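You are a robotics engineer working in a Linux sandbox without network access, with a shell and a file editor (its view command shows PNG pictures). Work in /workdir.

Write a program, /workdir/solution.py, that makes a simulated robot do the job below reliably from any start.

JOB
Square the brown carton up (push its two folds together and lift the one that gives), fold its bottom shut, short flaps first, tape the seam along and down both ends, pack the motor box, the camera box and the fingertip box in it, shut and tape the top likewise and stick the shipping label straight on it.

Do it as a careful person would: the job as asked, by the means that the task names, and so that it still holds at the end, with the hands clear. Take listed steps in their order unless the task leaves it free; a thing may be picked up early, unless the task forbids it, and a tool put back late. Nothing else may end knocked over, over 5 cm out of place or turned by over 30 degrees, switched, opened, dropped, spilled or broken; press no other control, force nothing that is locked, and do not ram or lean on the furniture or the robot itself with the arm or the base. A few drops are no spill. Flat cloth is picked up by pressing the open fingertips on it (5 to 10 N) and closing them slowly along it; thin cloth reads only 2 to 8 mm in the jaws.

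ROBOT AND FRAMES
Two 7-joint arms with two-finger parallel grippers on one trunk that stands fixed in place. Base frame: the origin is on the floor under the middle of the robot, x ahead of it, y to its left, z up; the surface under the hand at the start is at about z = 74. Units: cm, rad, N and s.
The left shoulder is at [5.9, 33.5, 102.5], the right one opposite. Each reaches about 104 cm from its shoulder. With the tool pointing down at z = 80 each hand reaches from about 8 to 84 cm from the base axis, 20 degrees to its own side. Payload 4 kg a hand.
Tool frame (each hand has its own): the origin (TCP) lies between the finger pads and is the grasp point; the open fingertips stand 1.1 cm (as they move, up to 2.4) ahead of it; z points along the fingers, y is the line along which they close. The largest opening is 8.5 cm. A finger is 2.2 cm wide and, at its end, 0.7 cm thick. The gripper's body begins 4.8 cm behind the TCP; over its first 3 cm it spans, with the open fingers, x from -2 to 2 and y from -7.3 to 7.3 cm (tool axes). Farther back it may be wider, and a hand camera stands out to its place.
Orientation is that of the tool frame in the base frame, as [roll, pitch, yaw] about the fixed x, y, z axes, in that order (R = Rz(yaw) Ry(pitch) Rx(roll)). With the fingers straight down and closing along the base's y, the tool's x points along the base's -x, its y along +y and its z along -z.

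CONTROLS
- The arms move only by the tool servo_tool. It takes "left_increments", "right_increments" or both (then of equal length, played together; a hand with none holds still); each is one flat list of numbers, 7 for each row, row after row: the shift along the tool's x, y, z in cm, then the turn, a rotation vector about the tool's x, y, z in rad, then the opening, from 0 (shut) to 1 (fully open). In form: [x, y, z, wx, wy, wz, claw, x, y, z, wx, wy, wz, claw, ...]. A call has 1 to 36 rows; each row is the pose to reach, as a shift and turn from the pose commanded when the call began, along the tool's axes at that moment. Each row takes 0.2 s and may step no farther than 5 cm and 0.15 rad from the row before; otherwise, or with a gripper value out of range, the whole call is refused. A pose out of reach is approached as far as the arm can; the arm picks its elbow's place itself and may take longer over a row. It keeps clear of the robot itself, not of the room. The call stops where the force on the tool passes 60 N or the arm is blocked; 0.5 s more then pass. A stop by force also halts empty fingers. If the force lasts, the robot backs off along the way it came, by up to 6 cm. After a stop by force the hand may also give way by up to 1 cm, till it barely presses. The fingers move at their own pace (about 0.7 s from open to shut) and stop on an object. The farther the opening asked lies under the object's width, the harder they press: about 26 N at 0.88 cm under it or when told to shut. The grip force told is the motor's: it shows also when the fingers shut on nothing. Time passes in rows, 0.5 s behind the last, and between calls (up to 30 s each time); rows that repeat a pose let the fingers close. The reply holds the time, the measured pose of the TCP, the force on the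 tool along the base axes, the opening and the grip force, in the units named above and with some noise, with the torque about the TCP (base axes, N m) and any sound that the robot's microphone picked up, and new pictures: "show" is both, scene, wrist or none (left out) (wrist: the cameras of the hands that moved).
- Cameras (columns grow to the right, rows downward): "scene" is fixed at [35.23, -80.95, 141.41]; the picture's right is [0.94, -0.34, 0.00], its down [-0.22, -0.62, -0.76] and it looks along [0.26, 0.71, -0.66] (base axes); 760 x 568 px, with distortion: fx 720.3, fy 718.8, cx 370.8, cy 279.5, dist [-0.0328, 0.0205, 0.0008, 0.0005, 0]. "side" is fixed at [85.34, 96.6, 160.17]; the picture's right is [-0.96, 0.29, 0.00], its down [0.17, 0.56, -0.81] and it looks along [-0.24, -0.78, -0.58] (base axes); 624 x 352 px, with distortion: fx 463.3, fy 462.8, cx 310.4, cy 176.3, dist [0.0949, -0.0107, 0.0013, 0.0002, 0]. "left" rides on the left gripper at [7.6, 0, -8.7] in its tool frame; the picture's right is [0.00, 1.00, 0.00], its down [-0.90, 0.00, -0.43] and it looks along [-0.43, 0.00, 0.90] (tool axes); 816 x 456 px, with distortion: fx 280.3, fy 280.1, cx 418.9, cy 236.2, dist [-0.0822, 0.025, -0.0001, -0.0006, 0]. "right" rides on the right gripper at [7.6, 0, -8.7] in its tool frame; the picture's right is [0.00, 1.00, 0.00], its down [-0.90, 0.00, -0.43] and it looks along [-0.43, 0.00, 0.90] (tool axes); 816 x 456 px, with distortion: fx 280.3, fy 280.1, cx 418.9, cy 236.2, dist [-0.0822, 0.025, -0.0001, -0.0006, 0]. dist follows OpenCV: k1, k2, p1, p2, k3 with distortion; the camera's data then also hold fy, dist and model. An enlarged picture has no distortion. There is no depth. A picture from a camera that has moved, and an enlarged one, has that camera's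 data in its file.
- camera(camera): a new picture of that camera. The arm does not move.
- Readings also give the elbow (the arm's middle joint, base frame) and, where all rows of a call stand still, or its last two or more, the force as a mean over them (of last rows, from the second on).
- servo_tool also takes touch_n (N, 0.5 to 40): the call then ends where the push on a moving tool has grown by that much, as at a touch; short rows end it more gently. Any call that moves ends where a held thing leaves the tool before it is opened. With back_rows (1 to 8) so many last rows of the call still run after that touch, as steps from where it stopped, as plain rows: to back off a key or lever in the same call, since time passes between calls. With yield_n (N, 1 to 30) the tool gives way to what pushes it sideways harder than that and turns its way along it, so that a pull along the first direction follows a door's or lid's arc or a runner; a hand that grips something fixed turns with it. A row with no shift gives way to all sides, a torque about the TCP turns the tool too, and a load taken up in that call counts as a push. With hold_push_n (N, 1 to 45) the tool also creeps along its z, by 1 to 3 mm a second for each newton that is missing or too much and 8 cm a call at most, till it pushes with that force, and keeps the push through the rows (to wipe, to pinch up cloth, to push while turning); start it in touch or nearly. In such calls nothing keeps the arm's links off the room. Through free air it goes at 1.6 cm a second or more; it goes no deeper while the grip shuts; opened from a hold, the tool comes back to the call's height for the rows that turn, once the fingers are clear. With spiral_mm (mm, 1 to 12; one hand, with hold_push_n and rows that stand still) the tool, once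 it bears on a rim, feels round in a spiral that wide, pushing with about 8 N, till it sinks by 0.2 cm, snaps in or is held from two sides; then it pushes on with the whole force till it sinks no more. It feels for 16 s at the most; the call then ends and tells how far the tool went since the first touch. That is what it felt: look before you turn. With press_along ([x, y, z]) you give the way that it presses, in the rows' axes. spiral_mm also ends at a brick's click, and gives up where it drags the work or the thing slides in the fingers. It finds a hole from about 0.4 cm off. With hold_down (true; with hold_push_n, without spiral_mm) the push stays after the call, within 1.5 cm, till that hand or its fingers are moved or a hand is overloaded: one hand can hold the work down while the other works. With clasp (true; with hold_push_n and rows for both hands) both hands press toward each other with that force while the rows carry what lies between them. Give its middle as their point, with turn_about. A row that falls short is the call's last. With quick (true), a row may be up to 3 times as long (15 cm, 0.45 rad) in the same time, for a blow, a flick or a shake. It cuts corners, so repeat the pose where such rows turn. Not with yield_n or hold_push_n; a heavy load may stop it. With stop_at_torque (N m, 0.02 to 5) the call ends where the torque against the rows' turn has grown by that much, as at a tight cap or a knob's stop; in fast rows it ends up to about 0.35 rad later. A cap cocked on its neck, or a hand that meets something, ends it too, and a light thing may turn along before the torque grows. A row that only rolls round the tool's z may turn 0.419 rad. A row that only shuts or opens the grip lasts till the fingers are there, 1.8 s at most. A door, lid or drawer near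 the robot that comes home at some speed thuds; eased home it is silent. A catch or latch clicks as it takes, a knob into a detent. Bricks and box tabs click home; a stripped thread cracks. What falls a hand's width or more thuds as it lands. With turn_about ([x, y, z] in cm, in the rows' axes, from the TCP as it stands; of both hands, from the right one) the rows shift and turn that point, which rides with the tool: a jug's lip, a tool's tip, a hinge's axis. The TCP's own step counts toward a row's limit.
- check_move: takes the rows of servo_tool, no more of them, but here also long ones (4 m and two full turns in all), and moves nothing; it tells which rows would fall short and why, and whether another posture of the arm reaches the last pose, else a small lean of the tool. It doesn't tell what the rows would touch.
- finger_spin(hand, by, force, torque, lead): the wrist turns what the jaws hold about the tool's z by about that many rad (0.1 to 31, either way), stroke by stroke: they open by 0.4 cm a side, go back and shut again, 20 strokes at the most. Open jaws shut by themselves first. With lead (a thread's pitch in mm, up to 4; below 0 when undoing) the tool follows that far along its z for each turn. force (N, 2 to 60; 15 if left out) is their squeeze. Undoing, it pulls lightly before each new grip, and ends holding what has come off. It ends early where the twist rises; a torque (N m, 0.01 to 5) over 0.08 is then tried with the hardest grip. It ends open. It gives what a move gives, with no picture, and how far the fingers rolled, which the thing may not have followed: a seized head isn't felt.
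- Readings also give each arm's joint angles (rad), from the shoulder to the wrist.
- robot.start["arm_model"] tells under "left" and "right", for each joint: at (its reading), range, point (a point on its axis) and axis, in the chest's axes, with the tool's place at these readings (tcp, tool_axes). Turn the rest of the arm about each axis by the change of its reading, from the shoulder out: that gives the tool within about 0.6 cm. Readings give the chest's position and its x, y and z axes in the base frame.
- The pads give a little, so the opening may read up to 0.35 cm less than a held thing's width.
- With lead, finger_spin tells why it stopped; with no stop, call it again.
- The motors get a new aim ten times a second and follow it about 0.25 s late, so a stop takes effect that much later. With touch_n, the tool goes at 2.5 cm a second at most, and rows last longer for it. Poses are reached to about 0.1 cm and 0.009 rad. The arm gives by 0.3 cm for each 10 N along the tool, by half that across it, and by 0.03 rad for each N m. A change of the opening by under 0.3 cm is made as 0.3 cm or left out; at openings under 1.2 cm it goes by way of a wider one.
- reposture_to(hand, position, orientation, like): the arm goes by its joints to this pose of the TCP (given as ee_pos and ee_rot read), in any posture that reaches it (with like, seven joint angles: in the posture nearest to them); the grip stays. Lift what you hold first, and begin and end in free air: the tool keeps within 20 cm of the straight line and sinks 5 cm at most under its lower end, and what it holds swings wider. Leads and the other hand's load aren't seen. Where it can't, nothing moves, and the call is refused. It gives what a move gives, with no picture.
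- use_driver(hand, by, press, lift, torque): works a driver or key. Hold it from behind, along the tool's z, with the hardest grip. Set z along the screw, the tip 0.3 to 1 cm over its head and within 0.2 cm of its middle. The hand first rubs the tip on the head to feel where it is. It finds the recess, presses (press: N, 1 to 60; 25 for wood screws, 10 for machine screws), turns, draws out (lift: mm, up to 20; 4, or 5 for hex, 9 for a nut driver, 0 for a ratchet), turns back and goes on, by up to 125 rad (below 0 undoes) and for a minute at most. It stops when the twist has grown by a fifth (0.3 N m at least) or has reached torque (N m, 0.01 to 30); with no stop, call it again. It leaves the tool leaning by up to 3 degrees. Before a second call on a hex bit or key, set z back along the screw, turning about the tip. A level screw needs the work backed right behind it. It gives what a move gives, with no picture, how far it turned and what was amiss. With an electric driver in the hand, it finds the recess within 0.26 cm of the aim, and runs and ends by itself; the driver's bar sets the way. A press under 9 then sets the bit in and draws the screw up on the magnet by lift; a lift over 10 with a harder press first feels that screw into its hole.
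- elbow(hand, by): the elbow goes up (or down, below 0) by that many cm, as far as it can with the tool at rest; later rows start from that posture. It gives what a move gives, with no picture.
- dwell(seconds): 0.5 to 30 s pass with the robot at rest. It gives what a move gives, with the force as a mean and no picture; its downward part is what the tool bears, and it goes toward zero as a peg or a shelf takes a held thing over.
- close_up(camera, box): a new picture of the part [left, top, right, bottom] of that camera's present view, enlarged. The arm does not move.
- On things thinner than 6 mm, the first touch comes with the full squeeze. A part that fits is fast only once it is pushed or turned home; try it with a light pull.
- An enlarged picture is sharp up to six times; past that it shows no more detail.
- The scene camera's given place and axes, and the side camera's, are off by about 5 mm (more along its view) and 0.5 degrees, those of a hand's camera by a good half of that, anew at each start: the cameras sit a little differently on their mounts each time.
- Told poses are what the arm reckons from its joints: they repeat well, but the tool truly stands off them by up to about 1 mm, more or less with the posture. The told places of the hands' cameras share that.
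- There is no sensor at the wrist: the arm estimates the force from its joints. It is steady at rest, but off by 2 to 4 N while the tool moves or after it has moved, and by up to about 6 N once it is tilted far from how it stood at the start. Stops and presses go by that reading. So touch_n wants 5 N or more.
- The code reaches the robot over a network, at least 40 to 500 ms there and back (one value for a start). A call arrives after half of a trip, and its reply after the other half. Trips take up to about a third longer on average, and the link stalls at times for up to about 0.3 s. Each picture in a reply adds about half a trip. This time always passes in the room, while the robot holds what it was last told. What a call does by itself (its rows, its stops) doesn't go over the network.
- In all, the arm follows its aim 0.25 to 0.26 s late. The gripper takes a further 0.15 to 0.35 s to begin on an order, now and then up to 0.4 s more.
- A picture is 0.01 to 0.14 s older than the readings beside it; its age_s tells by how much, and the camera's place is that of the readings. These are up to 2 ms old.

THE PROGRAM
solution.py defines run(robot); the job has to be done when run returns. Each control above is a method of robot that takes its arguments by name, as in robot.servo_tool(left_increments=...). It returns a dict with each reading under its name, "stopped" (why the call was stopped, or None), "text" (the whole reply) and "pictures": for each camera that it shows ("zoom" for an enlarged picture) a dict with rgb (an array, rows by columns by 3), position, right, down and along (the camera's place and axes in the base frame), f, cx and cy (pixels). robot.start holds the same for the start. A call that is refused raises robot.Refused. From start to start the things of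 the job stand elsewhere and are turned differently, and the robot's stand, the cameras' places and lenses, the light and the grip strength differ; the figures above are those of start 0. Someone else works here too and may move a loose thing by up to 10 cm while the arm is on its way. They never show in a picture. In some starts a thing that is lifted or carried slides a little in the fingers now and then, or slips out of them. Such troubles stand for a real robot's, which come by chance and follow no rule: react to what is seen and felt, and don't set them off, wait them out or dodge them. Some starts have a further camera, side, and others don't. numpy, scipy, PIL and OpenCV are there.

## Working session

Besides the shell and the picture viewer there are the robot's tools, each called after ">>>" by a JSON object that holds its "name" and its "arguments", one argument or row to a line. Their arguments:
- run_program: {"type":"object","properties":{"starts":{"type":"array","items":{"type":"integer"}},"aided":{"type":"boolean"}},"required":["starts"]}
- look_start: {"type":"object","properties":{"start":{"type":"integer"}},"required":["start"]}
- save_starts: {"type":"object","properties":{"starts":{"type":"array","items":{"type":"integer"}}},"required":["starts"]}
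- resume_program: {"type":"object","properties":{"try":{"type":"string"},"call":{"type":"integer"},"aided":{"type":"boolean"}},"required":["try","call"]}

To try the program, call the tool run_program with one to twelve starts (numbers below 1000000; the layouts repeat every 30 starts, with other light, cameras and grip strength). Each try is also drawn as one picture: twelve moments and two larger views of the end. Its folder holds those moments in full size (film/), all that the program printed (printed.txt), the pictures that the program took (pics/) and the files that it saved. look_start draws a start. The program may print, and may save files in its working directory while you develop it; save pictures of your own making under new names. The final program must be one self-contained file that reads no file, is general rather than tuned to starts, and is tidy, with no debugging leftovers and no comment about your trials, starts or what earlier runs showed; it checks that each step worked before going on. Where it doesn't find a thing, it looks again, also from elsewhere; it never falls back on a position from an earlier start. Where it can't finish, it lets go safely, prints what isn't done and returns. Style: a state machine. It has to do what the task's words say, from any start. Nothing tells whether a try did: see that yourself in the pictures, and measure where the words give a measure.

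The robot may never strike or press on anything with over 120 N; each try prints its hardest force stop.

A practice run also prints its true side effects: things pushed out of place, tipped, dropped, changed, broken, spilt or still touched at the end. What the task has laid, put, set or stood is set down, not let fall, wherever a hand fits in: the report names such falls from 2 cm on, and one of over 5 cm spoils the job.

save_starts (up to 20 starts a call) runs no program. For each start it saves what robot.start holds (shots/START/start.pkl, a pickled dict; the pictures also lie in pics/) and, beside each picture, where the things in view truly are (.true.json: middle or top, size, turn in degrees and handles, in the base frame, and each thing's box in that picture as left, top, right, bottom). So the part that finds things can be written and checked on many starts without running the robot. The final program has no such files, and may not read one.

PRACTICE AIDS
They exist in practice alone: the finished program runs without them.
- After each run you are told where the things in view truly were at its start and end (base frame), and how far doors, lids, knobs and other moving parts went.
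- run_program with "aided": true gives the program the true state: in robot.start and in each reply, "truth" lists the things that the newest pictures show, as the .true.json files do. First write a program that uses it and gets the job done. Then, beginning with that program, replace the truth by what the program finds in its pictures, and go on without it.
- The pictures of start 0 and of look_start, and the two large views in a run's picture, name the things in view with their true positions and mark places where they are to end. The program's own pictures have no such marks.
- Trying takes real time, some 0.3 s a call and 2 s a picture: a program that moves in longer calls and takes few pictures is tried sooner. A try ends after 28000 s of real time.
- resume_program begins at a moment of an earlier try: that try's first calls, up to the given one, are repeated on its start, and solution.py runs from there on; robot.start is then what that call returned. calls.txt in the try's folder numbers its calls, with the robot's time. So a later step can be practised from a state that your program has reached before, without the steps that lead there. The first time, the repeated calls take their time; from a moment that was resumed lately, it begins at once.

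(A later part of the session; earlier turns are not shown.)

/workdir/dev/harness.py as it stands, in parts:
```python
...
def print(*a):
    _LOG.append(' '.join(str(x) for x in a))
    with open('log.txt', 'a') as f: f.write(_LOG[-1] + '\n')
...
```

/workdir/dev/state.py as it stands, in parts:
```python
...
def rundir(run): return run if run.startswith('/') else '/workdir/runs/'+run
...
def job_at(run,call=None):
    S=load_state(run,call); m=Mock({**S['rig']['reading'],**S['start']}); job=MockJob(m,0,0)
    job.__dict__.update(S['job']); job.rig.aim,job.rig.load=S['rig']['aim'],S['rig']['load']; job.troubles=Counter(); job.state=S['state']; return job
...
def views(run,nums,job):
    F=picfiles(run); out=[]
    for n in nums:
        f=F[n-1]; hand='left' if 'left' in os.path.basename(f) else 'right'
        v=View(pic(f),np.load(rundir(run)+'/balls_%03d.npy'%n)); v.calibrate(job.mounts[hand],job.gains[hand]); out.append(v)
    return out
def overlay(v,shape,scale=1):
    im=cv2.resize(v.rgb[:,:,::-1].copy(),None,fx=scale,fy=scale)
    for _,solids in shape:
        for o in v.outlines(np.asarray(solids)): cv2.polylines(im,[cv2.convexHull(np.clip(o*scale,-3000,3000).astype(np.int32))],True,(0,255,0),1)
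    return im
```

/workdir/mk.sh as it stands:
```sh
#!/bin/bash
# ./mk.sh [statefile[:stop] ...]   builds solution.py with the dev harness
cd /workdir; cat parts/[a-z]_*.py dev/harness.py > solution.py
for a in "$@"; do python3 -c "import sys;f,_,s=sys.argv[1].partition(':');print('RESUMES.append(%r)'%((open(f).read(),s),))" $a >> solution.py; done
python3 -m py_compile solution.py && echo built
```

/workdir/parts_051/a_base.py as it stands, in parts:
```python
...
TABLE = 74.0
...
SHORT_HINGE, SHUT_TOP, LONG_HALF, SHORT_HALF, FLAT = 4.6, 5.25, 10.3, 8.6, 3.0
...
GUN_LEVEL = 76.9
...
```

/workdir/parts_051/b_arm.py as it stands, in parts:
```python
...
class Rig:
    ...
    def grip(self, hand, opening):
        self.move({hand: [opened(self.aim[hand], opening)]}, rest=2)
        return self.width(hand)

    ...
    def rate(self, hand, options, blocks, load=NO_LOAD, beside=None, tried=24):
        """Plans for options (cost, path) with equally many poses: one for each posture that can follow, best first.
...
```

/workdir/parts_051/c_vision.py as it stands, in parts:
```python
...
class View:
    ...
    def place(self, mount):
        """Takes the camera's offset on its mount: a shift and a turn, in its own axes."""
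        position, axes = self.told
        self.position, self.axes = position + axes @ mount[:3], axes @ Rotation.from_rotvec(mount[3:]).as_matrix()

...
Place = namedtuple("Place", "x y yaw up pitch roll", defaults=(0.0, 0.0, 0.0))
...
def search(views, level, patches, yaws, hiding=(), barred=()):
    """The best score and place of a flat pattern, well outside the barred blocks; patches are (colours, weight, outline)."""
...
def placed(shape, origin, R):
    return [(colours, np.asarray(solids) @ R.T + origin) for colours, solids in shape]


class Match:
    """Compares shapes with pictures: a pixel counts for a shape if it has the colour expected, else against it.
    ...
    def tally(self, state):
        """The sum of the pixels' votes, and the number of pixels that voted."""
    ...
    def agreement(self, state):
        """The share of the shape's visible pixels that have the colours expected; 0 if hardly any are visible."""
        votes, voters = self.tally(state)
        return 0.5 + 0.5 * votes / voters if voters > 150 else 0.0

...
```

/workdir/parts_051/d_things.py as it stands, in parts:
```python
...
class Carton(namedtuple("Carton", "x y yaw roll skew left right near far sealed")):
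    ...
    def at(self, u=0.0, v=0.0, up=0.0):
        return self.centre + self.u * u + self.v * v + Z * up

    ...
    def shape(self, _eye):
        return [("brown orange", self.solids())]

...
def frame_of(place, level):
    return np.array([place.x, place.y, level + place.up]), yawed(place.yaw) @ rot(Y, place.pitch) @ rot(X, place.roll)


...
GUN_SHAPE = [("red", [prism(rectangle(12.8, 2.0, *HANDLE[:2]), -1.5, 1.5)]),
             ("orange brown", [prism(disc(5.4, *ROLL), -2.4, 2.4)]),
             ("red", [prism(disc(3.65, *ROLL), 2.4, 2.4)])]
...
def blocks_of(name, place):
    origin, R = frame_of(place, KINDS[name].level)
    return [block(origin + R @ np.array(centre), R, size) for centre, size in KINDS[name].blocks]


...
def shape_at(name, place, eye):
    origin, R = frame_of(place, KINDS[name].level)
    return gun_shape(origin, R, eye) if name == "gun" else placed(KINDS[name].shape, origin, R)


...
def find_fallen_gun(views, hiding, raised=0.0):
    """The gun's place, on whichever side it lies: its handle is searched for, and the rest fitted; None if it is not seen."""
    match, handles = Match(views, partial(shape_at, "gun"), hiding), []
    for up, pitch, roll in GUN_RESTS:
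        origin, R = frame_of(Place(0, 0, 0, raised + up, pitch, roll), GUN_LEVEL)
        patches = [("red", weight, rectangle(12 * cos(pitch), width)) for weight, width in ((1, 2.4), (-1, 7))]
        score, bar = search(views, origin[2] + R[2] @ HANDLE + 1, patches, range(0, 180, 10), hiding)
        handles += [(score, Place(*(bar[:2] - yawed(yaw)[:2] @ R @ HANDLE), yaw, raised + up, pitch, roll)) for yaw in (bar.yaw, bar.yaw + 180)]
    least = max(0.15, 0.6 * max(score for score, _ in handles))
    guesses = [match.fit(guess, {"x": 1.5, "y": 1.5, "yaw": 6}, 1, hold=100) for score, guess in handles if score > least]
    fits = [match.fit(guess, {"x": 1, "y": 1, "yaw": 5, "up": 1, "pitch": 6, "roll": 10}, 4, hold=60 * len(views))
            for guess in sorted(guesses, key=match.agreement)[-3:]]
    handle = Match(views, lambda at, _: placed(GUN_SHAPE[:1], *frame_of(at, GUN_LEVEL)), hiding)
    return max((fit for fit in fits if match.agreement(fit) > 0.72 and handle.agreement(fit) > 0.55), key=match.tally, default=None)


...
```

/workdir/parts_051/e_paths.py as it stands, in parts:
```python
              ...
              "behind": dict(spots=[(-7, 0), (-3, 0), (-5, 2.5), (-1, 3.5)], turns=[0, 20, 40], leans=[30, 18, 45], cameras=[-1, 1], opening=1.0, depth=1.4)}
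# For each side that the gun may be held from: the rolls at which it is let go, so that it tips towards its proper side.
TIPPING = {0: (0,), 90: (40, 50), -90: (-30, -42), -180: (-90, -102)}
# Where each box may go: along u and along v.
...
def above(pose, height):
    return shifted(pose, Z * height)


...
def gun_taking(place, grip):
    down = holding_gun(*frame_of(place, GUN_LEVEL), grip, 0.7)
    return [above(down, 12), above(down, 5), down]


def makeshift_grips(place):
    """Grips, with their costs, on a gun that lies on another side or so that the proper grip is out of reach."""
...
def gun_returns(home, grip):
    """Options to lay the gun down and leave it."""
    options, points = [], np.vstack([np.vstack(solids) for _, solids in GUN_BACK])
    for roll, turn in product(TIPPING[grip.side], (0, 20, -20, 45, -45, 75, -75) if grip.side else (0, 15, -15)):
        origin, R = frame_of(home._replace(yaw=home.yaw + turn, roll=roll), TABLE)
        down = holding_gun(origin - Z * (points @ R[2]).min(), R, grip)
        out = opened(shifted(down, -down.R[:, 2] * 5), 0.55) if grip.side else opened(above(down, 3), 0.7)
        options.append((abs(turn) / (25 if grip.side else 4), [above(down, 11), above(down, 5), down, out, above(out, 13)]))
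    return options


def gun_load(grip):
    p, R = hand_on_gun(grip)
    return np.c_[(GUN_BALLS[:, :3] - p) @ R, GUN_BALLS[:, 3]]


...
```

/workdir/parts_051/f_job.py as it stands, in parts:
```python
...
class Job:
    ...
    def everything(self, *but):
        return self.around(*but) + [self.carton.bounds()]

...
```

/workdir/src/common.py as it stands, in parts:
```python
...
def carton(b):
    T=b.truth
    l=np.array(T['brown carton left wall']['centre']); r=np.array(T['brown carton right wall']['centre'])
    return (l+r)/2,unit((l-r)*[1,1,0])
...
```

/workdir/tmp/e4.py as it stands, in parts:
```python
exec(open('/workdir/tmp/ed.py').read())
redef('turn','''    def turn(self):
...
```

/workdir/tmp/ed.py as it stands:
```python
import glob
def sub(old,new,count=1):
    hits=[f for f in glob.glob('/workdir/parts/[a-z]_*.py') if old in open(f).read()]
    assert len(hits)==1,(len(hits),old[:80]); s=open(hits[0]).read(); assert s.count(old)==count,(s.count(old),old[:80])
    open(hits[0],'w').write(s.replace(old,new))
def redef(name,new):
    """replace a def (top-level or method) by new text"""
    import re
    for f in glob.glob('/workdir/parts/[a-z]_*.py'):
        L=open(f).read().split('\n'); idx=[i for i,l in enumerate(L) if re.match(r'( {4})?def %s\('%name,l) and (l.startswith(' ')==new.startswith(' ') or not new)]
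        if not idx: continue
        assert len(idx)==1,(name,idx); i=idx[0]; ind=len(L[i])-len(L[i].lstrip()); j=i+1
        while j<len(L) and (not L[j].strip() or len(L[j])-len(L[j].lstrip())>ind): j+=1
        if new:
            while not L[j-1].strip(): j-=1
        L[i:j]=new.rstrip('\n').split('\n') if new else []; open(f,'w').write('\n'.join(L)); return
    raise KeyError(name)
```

```bash
cd /workdir; ./mk.sh; cat > tmp/h9.py <<'EOF'
exec(open('/workdir/dev/state.py').read())
job=job_at('048_start10',168); rig=job.rig
print('home',job.gun_home,'pot',job.places.get('pen pot'),'carton',np.round(job.carton[:4]), job.taped)
for p in (Place(56.9,-58.4,78,-.3,-3,180),Place(48,-52.5,80,-.3,-3,180)):
    blocks=job.everything('gun'); grips=makeshift_grips(p)
    plans=rig.rate('right',[(c,gun_taking(p,g)) for c,g in grips],blocks+blocks_of('gun',p)[:2])
    print(p)
    for i,(c,g) in enumerate(grips):
        pl=[q.cost for q in plans if q.index==i]
        r=rig.rate('right',gun_returns(job.gun_home,g),blocks,gun_load(g))
        print('  ',np.round(g,1),'take',np.round(pl[:1],1),'return',[(q.index,round(q.cost,1)) for q in r[:1]])
EOF
python3 tmp/h9.py; sed -n '/^class Rig/,$p' parts/b_arm.py
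```

```text
built
home Place(x=np.float64(45.9), y=np.float64(-54.65), yaw=np.float64(9.25), up=0.0, pitch=0.0, roll=0.0) pot Place(x=np.float64(47.5), y=np.float64(-72.0), yaw=0.0, up=0.0, pitch=0.0, roll=0.0) carton [ 48. -18.  16.  90.] False
Place(x=56.9, y=-58.4, yaw=78, up=-0.3, pitch=-3, roll=180)
   [  -7.3    0.7   45.  -180.    -1. ] take [] return [(np.int64(9), np.float64(4.2))]
   [  -9.8    0.8   45.  -180.    -1. ] take [] return [(np.int64(9), np.float64(2.5))]
   [  -7.3    0.7   45.  -180.     1. ] take [] return [(np.int64(9), np.float64(2.2))]
   [  -9.8    0.8   45.  -180.     1. ] take [] return [(np.int64(9), np.float64(2.2))]
   [  -6.8    0.7   25.  -180.    -1. ] take [] return [(np.int64(4), np.float64(3.7))]
   [  -9.3    0.8   25.  -180.    -1. ] take [] return [(np.int64(4), np.float64(4.0))]
   [  -6.8    0.7   25.  -180.     1. ] take [] return [(np.int64(4), np.float64(3.5))]
   [  -9.3    0.8   25.  -180.     1. ] take [] return [(np.int64(4), np.float64(3.8))]
   [  -6.2    0.6    0.  -180.    -1. ] take [11.] return []
   [  -8.7    0.8    0.  -180.    -1. ] take [] return []
   [  -6.2    0.6    0.  -180.     1. ] take [] return []
   [  -8.7    0.8    0.  -180.     1. ] take [] return []
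   [  -6.7    0.7  -20.  -180.    -1. ] take [7.1] return []
   [  -9.2    0.8  -20.  -180.    -1. ] take [] return []
   [  -6.7    0.7  -20.  -180.     1. ] take [8.1] return []
   [  -9.2    0.8  -20.  -180.     1. ] take [] return []
Place(x=48, y=-52.5, yaw=80, up=-0.3, pitch=-3, roll=180)
   [  -7.3    0.7   45.  -180.    -1. ] take [] return [(np.int64(9), np.float64(4.2))]
   [  -9.8    0.8   45.  -180.    -1. ] take [] return [(np.int64(9), np.float64(2.5))]
   [  -7.3    0.7   45.  -180.     1. ] take [] return [(np.int64(9), np.float64(2.2))]
   [  -9.8    0.8   45.  -180.     1. ] take [] return [(np.int64(9), np.float64(2.2))]
   [  -6.8    0.7   25.  -180.    -1. ] take [] return [(np.int64(4), np.float64(3.7))]
   [  -9.3    0.8   25.  -180.    -1. ] take [] return [(np.int64(4), np.float64(4.0))]
   [  -6.8    0.7   25.  -180.     1. ] take [] return [(np.int64(4), np.float64(3.5))]
   [  -9.3    0.8   25.  -180.     1. ] take [] return [(np.int64(4), np.float64(3.8))]
   [  -6.2    0.6    0.  -180.    -1. ] take [5.9] return []
   [  -8.7    0.8    0.  -180.    -1. ] take [8.3] return []
   [  -6.2    0.6    0.  -180.     1. ] take [12.1] return []
   [  -8.7    0.8    0.  -180.     1. ] take [16.3] return []
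   [  -6.7    0.7  -20.  -180.    -1. ] take [7.1] return []
   [  -9.2    0.8  -20.  -180.    -1. ] take [8.3] return []
   [  -6.7    0.7  -20.  -180.     1. ] take [7.4] return []
   [  -9.2    0.8  -20.  -180.     1. ] take [8.7] return []
class Rig:
    """Moves the two arms: plans postures for paths, travels between them and plays the paths."""

    def __init__(self, robot):
        self.robot, self.reading, self.sounds = robot, robot.start, []
        chest = np.array(self.reading["chest position"], float), np.array(self.reading["chest axes"], float)
        self.arms = {hand: Arm(robot.start["arm_model"][hand], *chest) for hand in HANDS}
        self.aim = {hand: self.pose(hand) for hand in HANDS}
        self.load, self.random = dict.fromkeys(HANDS, NO_LOAD), np.random.default_rng(0)

    def note(self, reply):
        if "left_ee_pos" in reply:
            self.reading = reply
        self.sounds += [line for line in reply.get("text", "").split("\n") if line.startswith("heard")]
        return reply

    def width(self, hand):
        return self.reading[hand + "_gripper_width"]

    def force(self, hand):
        return np.array(self.reading[hand + "_force"], float)

    def posture(self, hand):
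        return np.array(self.reading[hand + "_joint angles"], float)

    def pose(self, hand):
        return Pose(np.array(self.reading[hand + "_ee_pos"], float), Rotation.from_euler("xyz", self.reading[hand + "_ee_rot"]).as_matrix(),
                    float(np.clip(self.width(hand) / STROKE, 0, 1)))

    def balls(self, hand, load=NO_LOAD):
        return self.arms[hand].balls(self.posture(hand), self.pose(hand).opening, load)

    def resync(self, hand):
        self.aim[hand] = opened(self.pose(hand), self.aim[hand].opening)

    def move(self, paths, cm=4.0, rad=0.14, rest=0, **options):
        """Plays paths of equally many poses, {hand: poses}, together. Returns why it ended early, or None."""
        rows = {hand: [self.aim[hand]] for hand in paths}
        for poses in zip(*paths.values()):
            count = max(steps_between(rows[hand][-1], pose, cm, rad) for hand, pose in zip(paths, poses))
            for hand, pose in zip(paths, poses):
                rows[hand] += between(rows[hand][-1], pose, count)
        rows = {hand: poses[1:] + poses[-1:] * rest for hand, poses in rows.items()}
        for first in range(0, len(next(iter(rows.values()))), 36):
            part = {hand: poses[first:first + 36] for hand, poses in rows.items()}
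            increments = {hand + "_increments": self.increments(self.aim[hand], poses) for hand, poses in part.items()}
            stopped = self.note(self.robot.servo_tool(**increments, **options))["stopped"]
            for hand, poses in part.items():
                self.aim[hand], pose = poses[-1], self.pose(hand)
                give = 0.6 + 0.1 * np.linalg.norm(self.force(hand))
                if not stopped and steps_between(pose, poses[-1], give, 0.06 + give / 15) > 1:
                    stopped = f"the {hand} hand fell short"
            if stopped:
                for hand in HANDS:
                    self.resync(hand)
                return stopped
        return None

    @staticmethod
    def increments(start, poses):
        return [float(value) for pose in poses for value in (
            *(pose.p - start.p) @ start.R, *turn_between(start.R, pose.R) @ start.R, np.clip(pose.opening, 0, 1))]

    def play(self, paths, **options):
        """Like move, for paths that must be played to their end."""
        stopped = self.move(paths, **options)
        if stopped:
            raise Trouble(stopped)

    def release(self, paths, **options):
        """Like play, for hands that let go of something, which is reported as a stop."""
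        for _ in range(2):
            stopped = self.move(paths, **options)
            if not stopped or "left the tool" not in stopped:
                break
        if stopped:
            raise Trouble(stopped)

    def wait(self, seconds):
        self.note(self.robot.dwell(seconds=seconds))

    def grip(self, hand, opening):
        self.move({hand: [opened(self.aim[hand], opening)]}, rest=2)
        return self.width(hand)

    # Planning

    def room(self, hand, balls, blocks):
        """The gap between an arm and the blocks, the table, and the two columns."""
        gap = np.minimum(gap_to_blocks(balls, blocks), (balls[..., FINGERS:, 2] - balls[..., FINGERS:, 3]).min(-1) - TABLE + 0.8)
        gap = np.minimum(gap, gap_to_balls(balls[..., FINGERS:, :], self.arms[OTHER[hand]].column) - 1.5)
        return np.minimum(gap, gap_to_balls(balls[..., FINGERS:-10, :], self.arms[hand].column) - 1.5)

    def rate(self, hand, options, blocks, load=NO_LOAD, beside=None, tried=24):
        """Plans for options (cost, path) with equally many poses: one for each posture that can follow, best first.

        beside holds balls that the other arm takes up meanwhile.
        """
        arm = self.arms[hand]
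        dense = [path[:1] + [pose for a, b in zip(path, path[1:]) for pose in between(a, b, 3)] for _, path in options]
        p, R, opening = (np.array([[pose[field] for pose in path] for path in dense], float) for field in range(3))
        costs = np.array([cost for cost, _ in options], float)
        reach = np.linalg.norm(p - R[..., 2] * WRIST - arm.shoulder, axis=-1)
        rough = (costs + crowding(gap_to_blocks(hand_balls(p, R, opening), blocks).min(1), 3)
                 + np.maximum(reach.max(1) - 70, 0) + np.maximum(27 - reach.min(1), 0))
        if beside is not None:
            rough += crowding(gap_to_balls(hand_balls(p[:, -1], R[:, -1], opening[:, -1]), beside), 3)
        index, postures = arm.follow(p, R, np.argsort(rough)[:tried], self.posture(hand))
        if not len(index):
            return []
        balls = arm.balls(postures, opening[index], load)
        gap = self.room(hand, balls, blocks).min(1)
        if beside is not None:
            gap = np.minimum(gap, np.min([gap_to_balls(balls[:, step], beside) for step in range(0, balls.shape[1], 3)], 0) - 0.3)
        travel = np.abs(postures[:, 0] - self.posture(hand)).sum(1) * (LOADED if len(self.load[hand]) else EMPTY)
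        total = costs[index] + crowding(gap, 3) + arm.strain(postures).max(1) + travel
        return [Plan(total[k], index[k], options[index[k]][1], postures[k], balls[k]) for k in np.argsort(total) if gap[k] > 0]

    def plan(self, hand, options, blocks, **more):
        plans = self.rate(hand, options, blocks, **more)
        if not plans:
            raise Trouble(f"the {hand} arm has no way to do it")
        return plans[0]

    @staticmethod
    def pair(plans):
        """The best two plans, one for each hand, that keep the arms apart when they are played together."""
        least, best = np.inf, None
        for right in varied(plans["right"]):
            lefts = [left for left in plans["left"][:150] if left.cost + right.cost < least]
            if lefts:
                gaps = gap_to_balls(np.array([left.balls[::-2] for left in lefts]), right.balls[::-2]).min(1)
                costs = [left.cost for left in lefts] + crowding(gaps - 1, 4) + np.where(gaps > 0.3, 0, np.inf)
                if costs.min() + right.cost < least:
                    least, best = costs.min() + right.cost, {"left": lefts[costs.argmin()]._replace(cost=costs.min()), "right": right}
        if best is None:
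            raise Trouble("the two arms have no way to do it")
        return best

    def plan_both(self, options, blocks, **more):
        return self.pair({hand: self.rate(hand, options[hand], blocks, self.load[hand], **more) for hand in HANDS})

    # Travelling

    def route(self, hand, goal, blocks):
        """Postures that lead by straight joint motions to a goal posture, well clear of everything; or None.

        A load is taken the short and low way.
        """
        arm, start, load = self.arms[hand], self.posture(hand), self.load[hand]
        other, shares = self.balls(OTHER[hand], self.load[OTHER[hand]]), np.linspace(0, 1, 12)[:, None]

        def gaps(balls):
            return np.minimum(self.room(hand, balls, blocks), gap_to_balls(balls[..., FINGERS::2, :], other[FINGERS::2]) - 1.5)

        def best_of(vias):
            count = len(vias)
            stops = np.concatenate([np.tile(start, (count, 1, 1)), np.clip(vias, arm.low + 0.1, arm.high - 0.1), np.tile(goal, (count, 1, 1))], 1)
            legs = np.diff(stops, axis=1)
            balls = arm.balls((stops[:, :3, None] + legs[:, :, None] * shares).reshape(count, -1, 7), self.pose(hand).opening, load)
            gap = gaps(balls)
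            cost = np.abs(legs).max(2).sum(1) + 2 * np.maximum(4 - gap, 0).mean(1) + 1000 * (gap.min(1) < least)
            if len(load):
                track = balls[:, :, len(HAND_BALLS):len(HAND_BALLS) + len(load), :3].mean(2)
                cost += np.linalg.norm(np.diff(track, axis=1), axis=2).sum(1) / 12 + track[..., 2].max(1) / 8
            return stops[cost.argmin()] if cost.min() < 1000 else None

        least = min(2.0, gaps(arm.balls(np.array([start, goal]), self.pose(hand).opening, load)).min() - 0.3)
        thirds = np.linspace(start, goal, 4)
        if not len(load) and best_of(thirds[None, 1:3]) is not None:
            return [start, goal]
        tcp, tool, _, _ = arm.forward(thirds)
        arches = [arm.solve(p + Z * height, tool[rows], thirds[rows], 8)[0] for height in (0, 6, 12, 20)
                  for p, rows in ((tcp[[0, 3]], [0, 3]), (np.linspace(tcp[0], tcp[3], 4)[1:3], [1, 2]))]
        for spread, count in ((0.1, 40), (0.3, 100), (0.6, 200), (0.4, 300), (0.8, 300), (1.1, 300)):
            vias = start + (goal - start) * np.sort(self.random.uniform(-0.1, 1.1, (count, 2, 1)), 1)
            vias += self.random.normal(size=(count, 1, 7)) * spread + self.random.normal(size=(count, 2, 7)) * spread / 3
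            best = best_of(np.vstack([vias, arches]))
            if best is not None:
                for nudge in (0.25, 0.15, 0.1, 0.05) if len(load) else ():
                    best = best_of(np.vstack([best[None, 1:3], best[1:3] + self.random.normal(size=(80, 2, 7)) * nudge]))
                return list(best)
        return None

    def swing(self, hand, start, goal, depth=0):
        """One straight joint motion, in pieces where the tool would bow too far for a single call."""
        tcp, tool, _, _ = self.arms[hand].forward(np.linspace(start, goal, 9))
        bow = np.linalg.norm(tcp - np.linspace(tcp[0], tcp[-1], 9), axis=1).max()
        if depth >= 3 or (bow < 16 and tcp[:, 2].min() > min(tcp[0, 2], tcp[-1, 2]) - 3.5):
            try:
                stopped = self.note(self.robot.reposture_to(hand=hand, position=tcp[-1].tolist(), like=goal.tolist(),
                                                            orientation=Rotation.from_matrix(tool[-1]).as_euler("xyz").tolist()))["stopped"]
                self.resync(hand)
                if stopped:
                    raise Trouble(stopped)
                return
            except self.robot.Refused as refusal:
                if depth >= 3:
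                    raise Trouble(str(refusal))
        self.swing(hand, start, (start + goal) / 2, depth + 1)
        self.swing(hand, (start + goal) / 2, goal, depth + 1)

    def travel(self, hand, plan, blocks):
        """Brings a hand to the start of its plan; False if the way is barred."""
        stops = self.route(hand, plan.postures[0], blocks)
        for start, goal in zip(stops or [], (stops or [])[1:]):
            if np.abs(goal - start).max() > 0.02:
                self.swing(hand, start, goal)
        return stops is not None

    def park(self, hand, blocks):
        """Takes an arm out of the other's way, to its own side."""
        options = [(0, [Pose(np.array([x, SIDE[hand] * 46.0, 112]), aimed(-Z, yawed(turn) @ X), self.aim[hand].opening)])
                   for x in (36, 42) for turn in range(0, 360, 90)]
        if not self.travel(hand, self.plan(hand, options, blocks, load=self.load[hand]), blocks):
            raise Trouble(f"the {hand} arm cannot get out of the way")

    def begin(self, plans, blocks, settle=True):
        """Brings the hands to the starts of their plans, {hand: plan}; an arm that is in the way yields."""
        def hindered(hand):
            needed = plans[hand].balls[:1] if len(plans) > 1 else plans[hand].balls
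            return gap_to_balls(needed, self.balls(OTHER[hand], self.load[OTHER[hand]])).min() < 4

        waiting = sorted(plans, key=hindered)
        for hand in waiting:
            yields = hand == waiting[0]
            if yields and hindered(hand) or not self.travel(hand, plans[hand], blocks):
                if yields:
                    self.park(OTHER[hand], blocks)
                if not self.travel(hand, plans[hand], blocks):
                    raise Trouble(f"the {hand} arm finds no way there")
        if settle:
            self.play({hand: plan.path[:1] for hand, plan in plans.items()})


def varied(plans, each=4, most=12):
    """The best plans, with only a few postures for each option."""
    counts, kept = {}, []
    for plan in plans:
        counts[plan.index] = counts.get(plan.index, 0) + 1
        if counts[plan.index] <= each:
            kept.append(plan)
    return kept[:most]


def onward(plan, laters):
    """The cost of a plan that takes a load up, together with the best of some plans that the load may be carried to."""
    return plan.cost + min((later.cost + LOADED * np.abs(later.postures[0] - plan.postures[-1]).sum() for later in laters), default=np.inf)


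def cost_of(*planners):
    """The summed cost of the plans that some functions make, each as a dict; endless if one finds no way."""
    try:
        return sum(plan.cost for planner in planners for plan in planner().values())
    except Trouble:
        return np.inf


def best_place(places, rough, cost_at, tries, good):
    """The least cost of some places and its row. They are tried by their rough costs, till one is good enough."""
    rough, spurned, best = np.array(rough), np.zeros(len(places)), (np.inf, None)
    for tried in range(min(3 * tries, len(places))):
        row = (rough + spurned).argmin()
        if rough[row] + good / 2 > best[0] or (tried >= tries and best[0] < 2 * good):
            break
        cost = cost_at(places[row])
        best = min(best, (rough[row] + cost, row), key=lambda pair: pair[0])
        if cost < good:
            break
        spurned += 2 * np.exp(-(((places - places[row]) / [4, 5, 8, 3][:places.shape[1]]) ** 2).sum(1))
        spurned[row] = np.inf
    return best
```

```bash
cd /workdir; grep -n -E "pic|see_fallen|^==" runs/048_start10/log.txt | sed -n '1,60p' | cut -c1-130 | awk '/232/,/241/' | head -20; grep -n -E "pic|see_fallen|^==" runs/048_start10/log.txt | sed -n '6,14p' | cut -c1-130; sed -n '/^def search/,/^def find_mounts/p' parts/c_vision.py
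```

```text
137:== fetch_gun  call 232  t 610  cpu 35
139:  #234 pic25 right
140:  > see_fallen gun True Place(46.0 -52.6 80.0 -0.3 -1.5 178.8) true ([46.0, -52.6, 76.7], 81.0)
142:  #236 pic26 right
144:  #238 pic27 right
145:  > see_fallen gun True Place(44.3 -71.9 309.2 13.1 -69.0 180.0) true ([46.0, -52.6, 76.7], 81.0)
150:  #241 pic28 right
11:  > see_fallen gun True Place(62.1 -60.6 100.8 2.2 -21.6 -90.6) true ([62.3, -60.6, 78.9], 100.0)
16:  #143 pic4 right
29:== fetch_gun  call 154  t 432  cpu 6
31:  #156 pic5 right
32:  > see_fallen gun True Place(48.2 -72.4 243.7 6.5 -43.5 220.0) true ([56.9, -58.4, 76.7], 78.0)
34:  #158 pic6 right
36:  #160 pic7 right
37:  > see_fallen gun True Place(56.9 -58.4 77.6 -0.4 -3.0 180.0) true ([56.9, -58.4, 76.7], 78.0)
42:  #163 pic8 right
def search(views, level, patches, yaws, hiding=(), barred=()):
    """The best score and place of a flat pattern, well outside the barred blocks; patches are (colours, weight, outline)."""
    maps = {colours: from_above(views, colours, level, hiding) for colours in {patch[0] for patch in patches}}
    half = int(max(np.linalg.norm(outline, axis=1).max() for _, _, outline in patches) / GRID) + 1
    spots = np.stack(np.broadcast_arrays(GRID_X, GRID_Y[:, None], level, 2.5), -1)
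    best, outside = None, gap_to_blocks(spots[:, :, None], barred) > 0 if barred else True
    for yaw in yaws:
        score = np.where(outside, 0, -np.inf)
        for colours, weight, outline in patches:
            kernel = np.zeros((2 * half + 1,) * 2, np.float32)
            cv2.fillConvexPoly(kernel, ((outline @ yawed(yaw)[:2, :2].T / GRID + half) * 16).astype(np.int32), 1, shift=4)
            score = score + weight * cv2.filter2D(maps[colours], -1, kernel / kernel.sum(), borderType=cv2.BORDER_CONSTANT)
        row, column = np.unravel_index(score.argmax(), score.shape)
        if best is None or score[row, column] > best[0]:
            best = score[row, column], Place(GRID_X[column], GRID_Y[row], float(yaw))
    return best


def rectangle(length, width, x=0.0, y=0.0):
    return np.array([[1, 1], [-1, 1], [-1, -1], [1, -1]]) * [length / 2, width / 2] + [x, y]


def disc(radius, x=0.0, y=0.0):
    angles = np.arange(0, 360, 20)
    return np.c_[x + radius * cos(angles), y + radius * sin(angles)]


def prism(outline, low, high):
    return np.vstack([np.c_[outline, np.full(len(outline), level)] for level in (low, high)])


def placed(shape, origin, R):
    return [(colours, np.asarray(solids) @ R.T + origin) for colours, solids in shape]


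class Match:
    """Compares shapes with pictures: a pixel counts for a shape if it has the colour expected, else against it.

    shape_of gives the shape for a state as it shows to an eye at some place.
    """

    def __init__(self, views, shape_of, hiding=()):
        self.views, self.shape_of = views, shape_of
        self.masks, self.weights = [view.unhidden(hiding) for view in views], {}

    def tally(self, state):
        """The sum of the pixels' votes, and the number of pixels that voted."""
        votes, voters = 0.0, 0.0
        for k, view in enumerate(self.views):
            shape = self.shape_of(state, view.position)
            parts = [view.outlines(solids) for _, solids in shape]
            pixels = np.vstack([part.reshape(-1, 2) for part in parts] + [np.zeros((0, 2))])
            if not len(pixels):
                continue
            size = view.rgb.shape[1::-1]
            window = np.r_[np.clip(pixels.min(0) - 1, 0, size), np.clip(pixels.max(0) + 2, 0, size)].astype(int)
            if window[2] > window[0] and window[3] > window[1]:
                image, crop = view.painted(parts, window), np.s_[window[1]:window[3], window[0]:window[2]]
                for number, (colours, _) in enumerate(shape, 1):
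                    if (k, colours) not in self.weights:
                        self.weights[k, colours] = ((2 * view.colour(colours) - 1) * self.masks[k]).astype(np.float32)
                    inside = (image == number).view(np.uint8)
                    votes += cv2.mean(self.weights[k, colours][crop], inside)[0] * cv2.countNonZero(inside)
                    voters += cv2.countNonZero(inside & self.masks[k][crop])
        return votes, voters

    def agreement(self, state):
        """The share of the shape's visible pixels that have the colours expected; 0 if hardly any are visible."""
        votes, voters = self.tally(state)
        return 0.5 + 0.5 * votes / voters if voters > 150 else 0.0

    def fit(self, state, steps, halvings=5, hold=0.0):
        """Climbs from a state to the best one near by; steps is {field: first step}. Leaving costs `hold` votes a step."""
        fields, first = list(steps), np.array(list(steps.values()), float)
        origin = np.array([getattr(state, field) for field in fields], float)

        def moved(by):
            return state._replace(**dict(zip(fields, origin + by * first)))

        def worth(by):
            return self.tally(moved(by))[0] - hold * np.abs(by).sum()

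        at = np.zeros(len(fields))
        best = worth(at)
        for size in 0.5 ** np.arange(halvings + 1):
            for _ in range(8):
                before = at
                for step in np.eye(len(fields)) * size:
                    for sign in (1, -1):
                        value = worth(at + sign * step)
                        if value > best:
                            at, best = at + sign * step, value
                            break
                if at is before:
                    break
                value = worth(2 * at - before)
                if value > best:
                    at, best = 2 * at - before, value
        return moved(at)
```

```bash
cd /workdir; cat > tmp/h10.py <<'EOF'
exec(open('/workdir/dev/state.py').read())
job=job_at('048_start10',232)
things=job.things('gun'); top=job.carton.at(up=SHUT_TOP)[2]-TABLE
ims=[]
for nums in ([5],[26,27,25]):
    V=views('048_start10',nums,job)
    a=find_fallen_gun(V,things+job.carton.blocks()); b=find_fallen_gun(V,things,top)
    print(nums,a and np.round(a,1),b and np.round(b,1))
    for p in (a or b,Place(46,-52.6,81,-.3,-3,180)):
        m=Match(V,partial(shape_at,'gun'),things+job.carton.blocks()); h=Match(V, lambda at, _: placed(GUN_SHAPE[:1], *frame_of(at, GUN_LEVEL)), things)
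        print('   ',np.round(p,1),m.tally(p),round(m.agreement(p),2),round(h.agreement(p),2))
    for v in V: ims.append(overlay(v,shape_at('gun',a or b,v.position)))
cv2.imwrite('tmp/o.png',np.vstack([np.hstack(ims[:2]),np.hstack(ims[2:])]))
EOF
python3 tmp/h10.py
```

```text
[5] [ 48.2 -72.4 243.7   6.5 -43.5 220. ] None
    [ 48.2 -72.4 243.7   6.5 -43.5 220. ] (13724.388030648233, 20760.0) 0.83 0.84
    [ 46.  -52.6  81.   -0.3  -3.  180. ] (-13837.405758619308, 16633.0) 0.08 0.0
[26, 27, 25] [ 44.3 -71.9 309.2  13.  -69.  180. ] None
    [ 44.3 -71.9 309.2  13.  -69.  180. ] (43076.85718250275, 60133.0) 0.86 0.57
    [ 46.  -52.6  81.   -0.3  -3.  180. ] (35744.65233540535, 50628.0) 0.85 0.81
```

View /workdir/tmp/o.png

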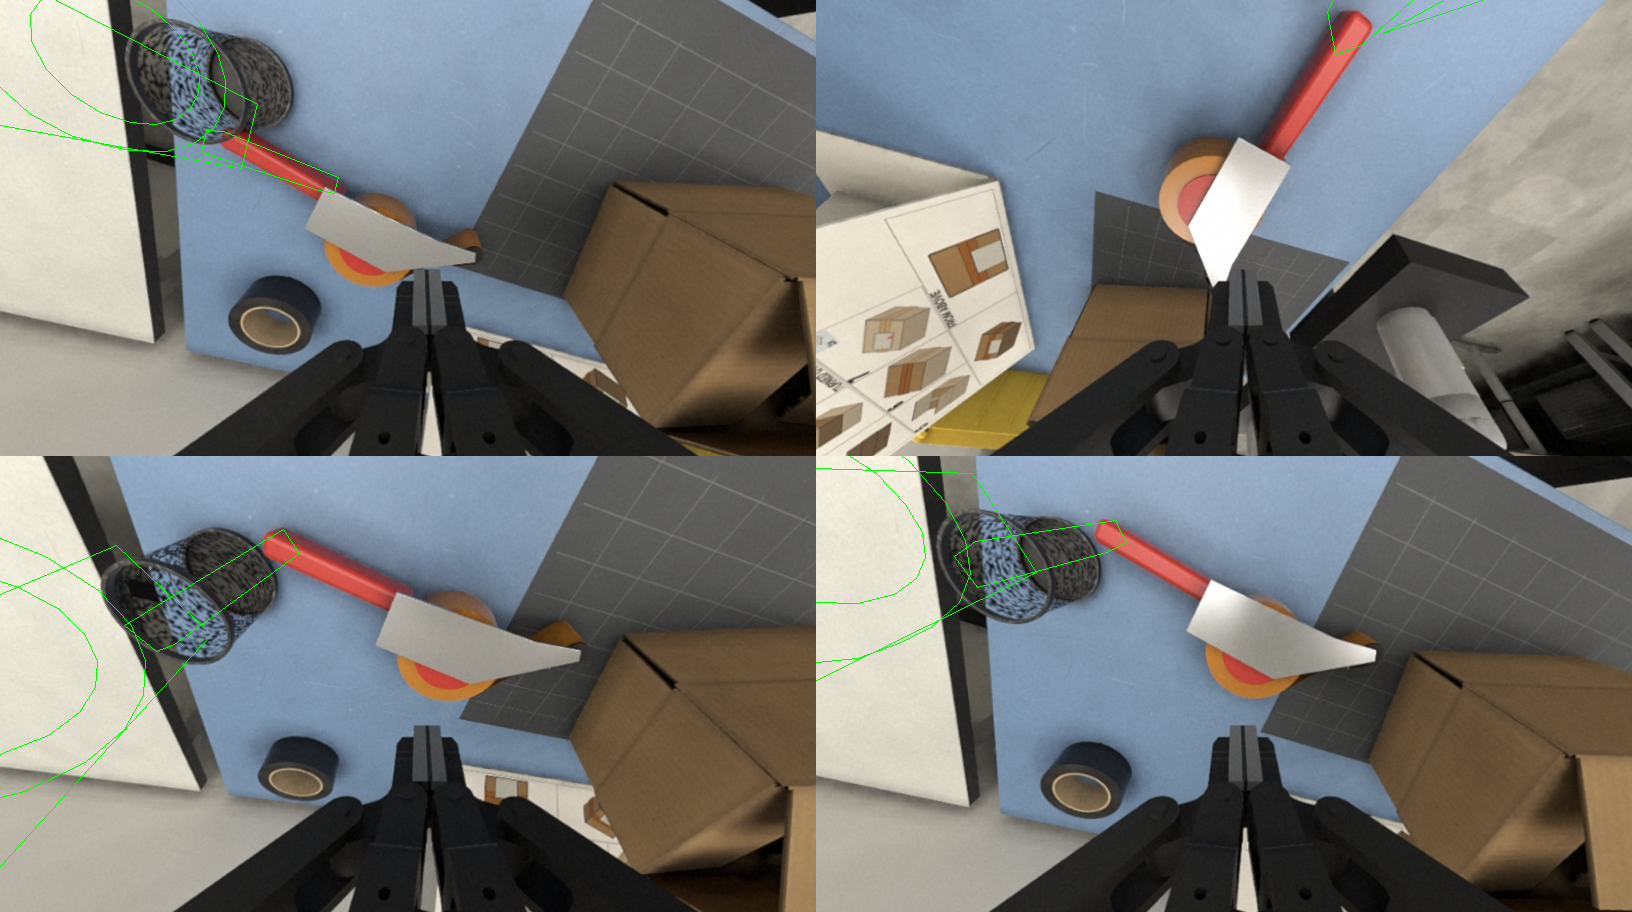

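```bash
cd /workdir; cat > tmp/e1.py <<'EOF'
exec(open('/workdir/tmp/ed.py').read())
sub('''    shape_of gives the shape for a state as it shows to an eye at some place.
    """

    def __init__(self, views, shape_of, hiding=()):
        self.views, self.shape_of = views, shape_of
''','''    shape_of gives the shape for a state as it shows to an eye at some place; with `voting`, only so many of its parts count.
    """

    def __init__(self, views, shape_of, hiding=(), voting=None):
        self.views, self.shape_of, self.voting = views, shape_of, voting
''')
sub("for number, (colours, _) in enumerate(shape, 1):","for number, (colours, _) in enumerate(shape[:self.voting], 1):")
sub('''    match, handles = Match(views, partial(shape_at, "gun"), hiding), []
''','''    match, coloured, handle = (Match(views, partial(shape_at, "gun"), hiding, voting) for voting in (None, 3, 1))
    handles = []
''')
sub('''    handle = Match(views, lambda at, _: placed(GUN_SHAPE[:1], *frame_of(at, GUN_LEVEL)), hiding)
    return max((fit for fit in fits if match.agreement(fit) > 0.72 and handle.agreement(fit) > 0.55), key=match.tally, default=None)
''','''    fits = [fit for fit in fits if match.agreement(fit) > 0.72 and min(handle.agreement(fit), coloured.agreement(fit)) > 0.55]
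    return max(fits, key=coloured.tally, default=None)
''')
sub('''# For each side that the gun may be held from: the rolls at which it is let go, so that it tips towards its proper side.
TIPPING = {0: (0,), 90: (40, 50), -90: (-30, -42), -180: (-90, -102)}''','''# For each side that the gun may be held from: the rolls at which it is let go, so that it tips towards its proper side.
TIPPING = {0: (), 90: (40, 50), -90: (-30, -42), -180: (-90, -102)}''')
sub('''    """Options to lay the gun down and leave it."""''','''    """Options to lay the gun down and leave it; one that cannot be tipped over is at least turned to lie handier."""''')
sub("product(TIPPING[grip.side], (0, 20,","product((*TIPPING[grip.side], grip.side), (0, 20,")
sub("options.append((abs(turn) / (25 if grip.side else 4), [above(down, 11)","options.append((abs(turn) / 25 + 9 * (roll == grip.side) if grip.side else abs(turn) / 4, [above(down, 11)")
EOF
python3 tmp/e1.py; ./mk.sh; grep -l "see_fallen gun" runs/0[45]*/log.txt
cat > tmp/h11.py <<'EOF'
exec(open('/workdir/dev/state.py').read())
for run in sys.argv[1:]:
    pics=[]; k=0
    for l in open(rundir(run)+'/log.txt'):
        m=re.match(r'== (\w+)  call (\d+)',l)
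        if m: call=int(m[2]); pics=[]; k=0
        m=re.search(r' pic(\d+) ',l)
        if m: pics.append(int(m[1]))
        if 'see_fallen gun' in l:
            job=job_at(run,call); things=job.things('gun')
            nums=pics[-3:] if k else pics[-2:]; k=(not k) and 'True' in l
            V=views(run,nums,job); a=find_fallen_gun(V,things+job.carton.blocks())
            ag=[round(Match(V,partial(shape_at,'gun'),things+job.carton.blocks(),v).agreement(a),2) for v in (None,3,1)] if a else None
            print(run,nums,a and np.round(a).astype(int).tolist(),ag,'| was',l.split('gun',1)[1].strip()[:95],flush=True)
EOF
python3 tmp/h11.py 048_start10 2>&1 | sed 's/np.float64//g' | head -32
```

```text
built
runs/048_start10/log.txt
runs/049_start26/log.txt
048_start10 [1] [62, -61, 100, 2, -22, -90] [0.92, 0.92, 0.94] | was True Place(62.2 -60.8 100.4 2.0 -21.6 -90.0) true None
048_start10 [1, 2, 3] [62, -61, 101, 2, -22, -91] [0.95, 0.95, 0.97] | was True Place(62.1 -60.6 100.8 2.2 -21.6 -90.6) true ([62.3, -60.6, 78.9], 100.0)
048_start10 [5] [57, -59, 77, -1, -4, 179] [0.86, 0.92, 0.92] | was True Place(48.2 -72.4 243.7 6.5 -43.5 220.0) true ([56.9, -58.4, 76.7], 78.0)
048_start10 [5, 6, 7] [57, -58, 78, 0, -3, 180] [0.84, 0.89, 0.92] | was True Place(56.9 -58.4 77.6 -0.4 -3.0 180.0) true ([56.9, -58.4, 76.7], 78.0)
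048_start10 [9] [57, -55, 77, -1, -3, 180] [0.78, 0.92, 0.93] | was True Place(57.0 -54.9 77.0 -0.9 -3.0 180.0) true ([56.8, -55.0, 76.7], 78.0)
048_start10 [9, 10, 11] [57, -55, 77, 0, -2, 179] [0.85, 0.88, 0.88] | was True Place(56.9 -54.9 77.0 -0.3 -2.2 178.8) true ([56.8, -55.0, 76.7], 78.0)
048_start10 [13] [55, -52, 77, -1, -3, 179] [0.77, 0.94, 0.95] | was True Place(55.0 -52.0 77.3 -0.8 -2.6 178.8) true ([54.8, -52.1, 76.7], 78.0)
048_start10 [13, 14, 15] [55, -52, 77, 0, -3, 178] [0.82, 0.89, 0.89] | was True Place(54.9 -52.0 77.3 -0.3 -2.6 177.5) true ([54.8, -52.1, 76.7], 78.0)
048_start10 [17] [48, -52, 80, -1, -4, 180] [0.82, 0.93, 0.94] | was True Place(48.2 -52.4 80.0 -0.9 -4.5 180.0) true ([48.0, -52.5, 76.7], 80.0)
048_start10 [17, 18, 19] [48, -52, 80, 0, -4, 181] [0.86, 0.89, 0.88] | was True Place(47.9 -52.5 79.7 -0.2 -3.8 181.2) true ([48.0, -52.5, 76.7], 80.0)
048_start10 [21] [45, -56, 80, -1, -4, 179] [0.93, 0.96, 0.96] | was True Place(45.5 -55.6 80.0 -1.3 -4.5 179.4) true ([45.1, -55.8, 76.7], 80.0)
048_start10 [21, 22, 23] [45, -56, 80, 0, -4, 181] [0.89, 0.89, 0.88] | was True Place(45.0 -55.8 80.3 -0.2 -3.8 181.2) true ([45.1, -55.8, 76.7], 80.0)
048_start10 [25] [46, -53, 80, 0, -2, 179] [0.82, 0.9, 0.91] | was True Place(46.0 -52.6 80.0 -0.3 -1.5 178.8) true ([46.0, -52.6, 76.7], 81.0)
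048_start10 [25, 26, 27] [46, -53, 81, 0, -4, 181] [0.86, 0.89, 0.88] | was True Place(44.3 -71.9 309.2 13.1 -69.0 180.0) true ([46.0, -52.6, 76.7], 81.0)
048_start10 [29] [46, -52, 82, 0, -6, 182] [0.92, 0.92, 0.95] | was True Place(45.9 -52.4 81.6 -0.3 -6.0 181.9) true ([46.0, -52.6, 76.7], 81.0)
048_start10 [29, 30, 31] [46, -53, 81, 0, -4, 182] [0.88, 0.89, 0.88] | was True Place(45.8 -52.6 80.9 -0.1 -4.5 181.9) true ([46.0, -52.6, 76.7], 81.0)
048_start10 [33] [43, -56, 81, 0, -3, 179] [0.82, 0.93, 0.94] | was True Place(43.2 -55.8 80.6 -0.5 -3.0 178.8) true ([43.2, -55.8, 76.7], 81.0)
048_start10 [33, 34, 35] [43, -56, 80, 0, -3, 179] [0.85, 0.89, 0.89] | was True Place(43.2 -55.8 80.3 -0.4 -3.0 179.4) true ([43.2, -55.8, 76.7], 81.0)
048_start10 [37] [46, -53, 80, -1, -3, 180] [0.83, 0.94, 0.94] | was True Place(43.3 -76.5 287.5 6.2 -15.4 179.4) true ([45.8, -53.5, 76.7], 81.0)
048_start10 [37, 38, 39] [46, -53, 81, 0, -3, 180] [0.83, 0.86, 0.89] | was True Place(45.7 -53.4 80.6 -0.3 -3.0 180.0) true ([45.8, -53.5, 76.7], 81.0)
048_start10 [41] [43, -56, 81, -1, 0, 178] [0.85, 0.92, 0.92] | was True Place(42.7 -55.8 80.6 -0.5 -0.4 177.5) true ([42.6, -55.8, 76.7], 82.0)
048_start10 [41, 42, 43] [43, -56, 81, 0, -3, 179] [0.86, 0.88, 0.88] | was True Place(42.6 -55.8 81.2 -0.3 -3.0 178.8) true ([42.6, -55.8, 76.7], 82.0)
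048_start10 [45] [45, -53, 83, 0, -4, 181] [0.8, 0.88, 0.9] | was True Place(44.9 -53.4 82.7 0.2 -4.5 181.2) true ([45.1, -53.5, 76.7], 82.0)
048_start10 [45, 46, 47] [45, -53, 82, 0, -3, 179] [0.89, 0.9, 0.89] | was True Place(43.1 -72.3 312.1 13.3 -70.5 173.8) true ([45.1, -53.5, 76.7], 82.0)
048_start10 [49] [45, -53, 82, -1, -8, 180] [0.93, 0.94, 0.99] | was True Place(45.2 -52.9 82.5 -0.9 -7.5 180.0) true ([45.1, -53.5, 76.7], 82.0)
048_start10 [49, 50, 51] [45, -53, 82, 0, -4, 181] [0.87, 0.89, 0.89] | was True Place(45.0 -53.4 81.6 -0.2 -3.8 181.2) true ([45.1, -53.5, 76.7], 82.0)
048_start10 [53] [42, -57, 81, 0, -1, 180] [0.82, 0.88, 0.87] | was True Place(42.2 -56.7 81.0 -0.2 -0.8 180.0) true ([42.3, -56.7, 76.7], 82.0)
048_start10 [53, 54, 55] [42, -57, 82, 0, -3, 180] [0.87, 0.88, 0.87] | was True Place(42.2 -56.7 81.8 -0.2 -3.0 180.0) true ([42.3, -56.7, 76.7], 82.0)
048_start10 [57] [45, -54, 82, 0, -4, 181] [0.84, 0.9, 0.92] | was True Place(44.9 -54.3 82.4 -0.2 -4.5 181.2) true ([45.0, -54.4, 76.7], 82.0)
048_start10 [57, 58, 59] [45, -54, 82, 0, -4, 183] [0.87, 0.88, 0.87] | was True Place(43.9 -73.1 318.1 13.6 -69.0 172.5) true ([45.0, -54.4, 76.7], 82.0)
```

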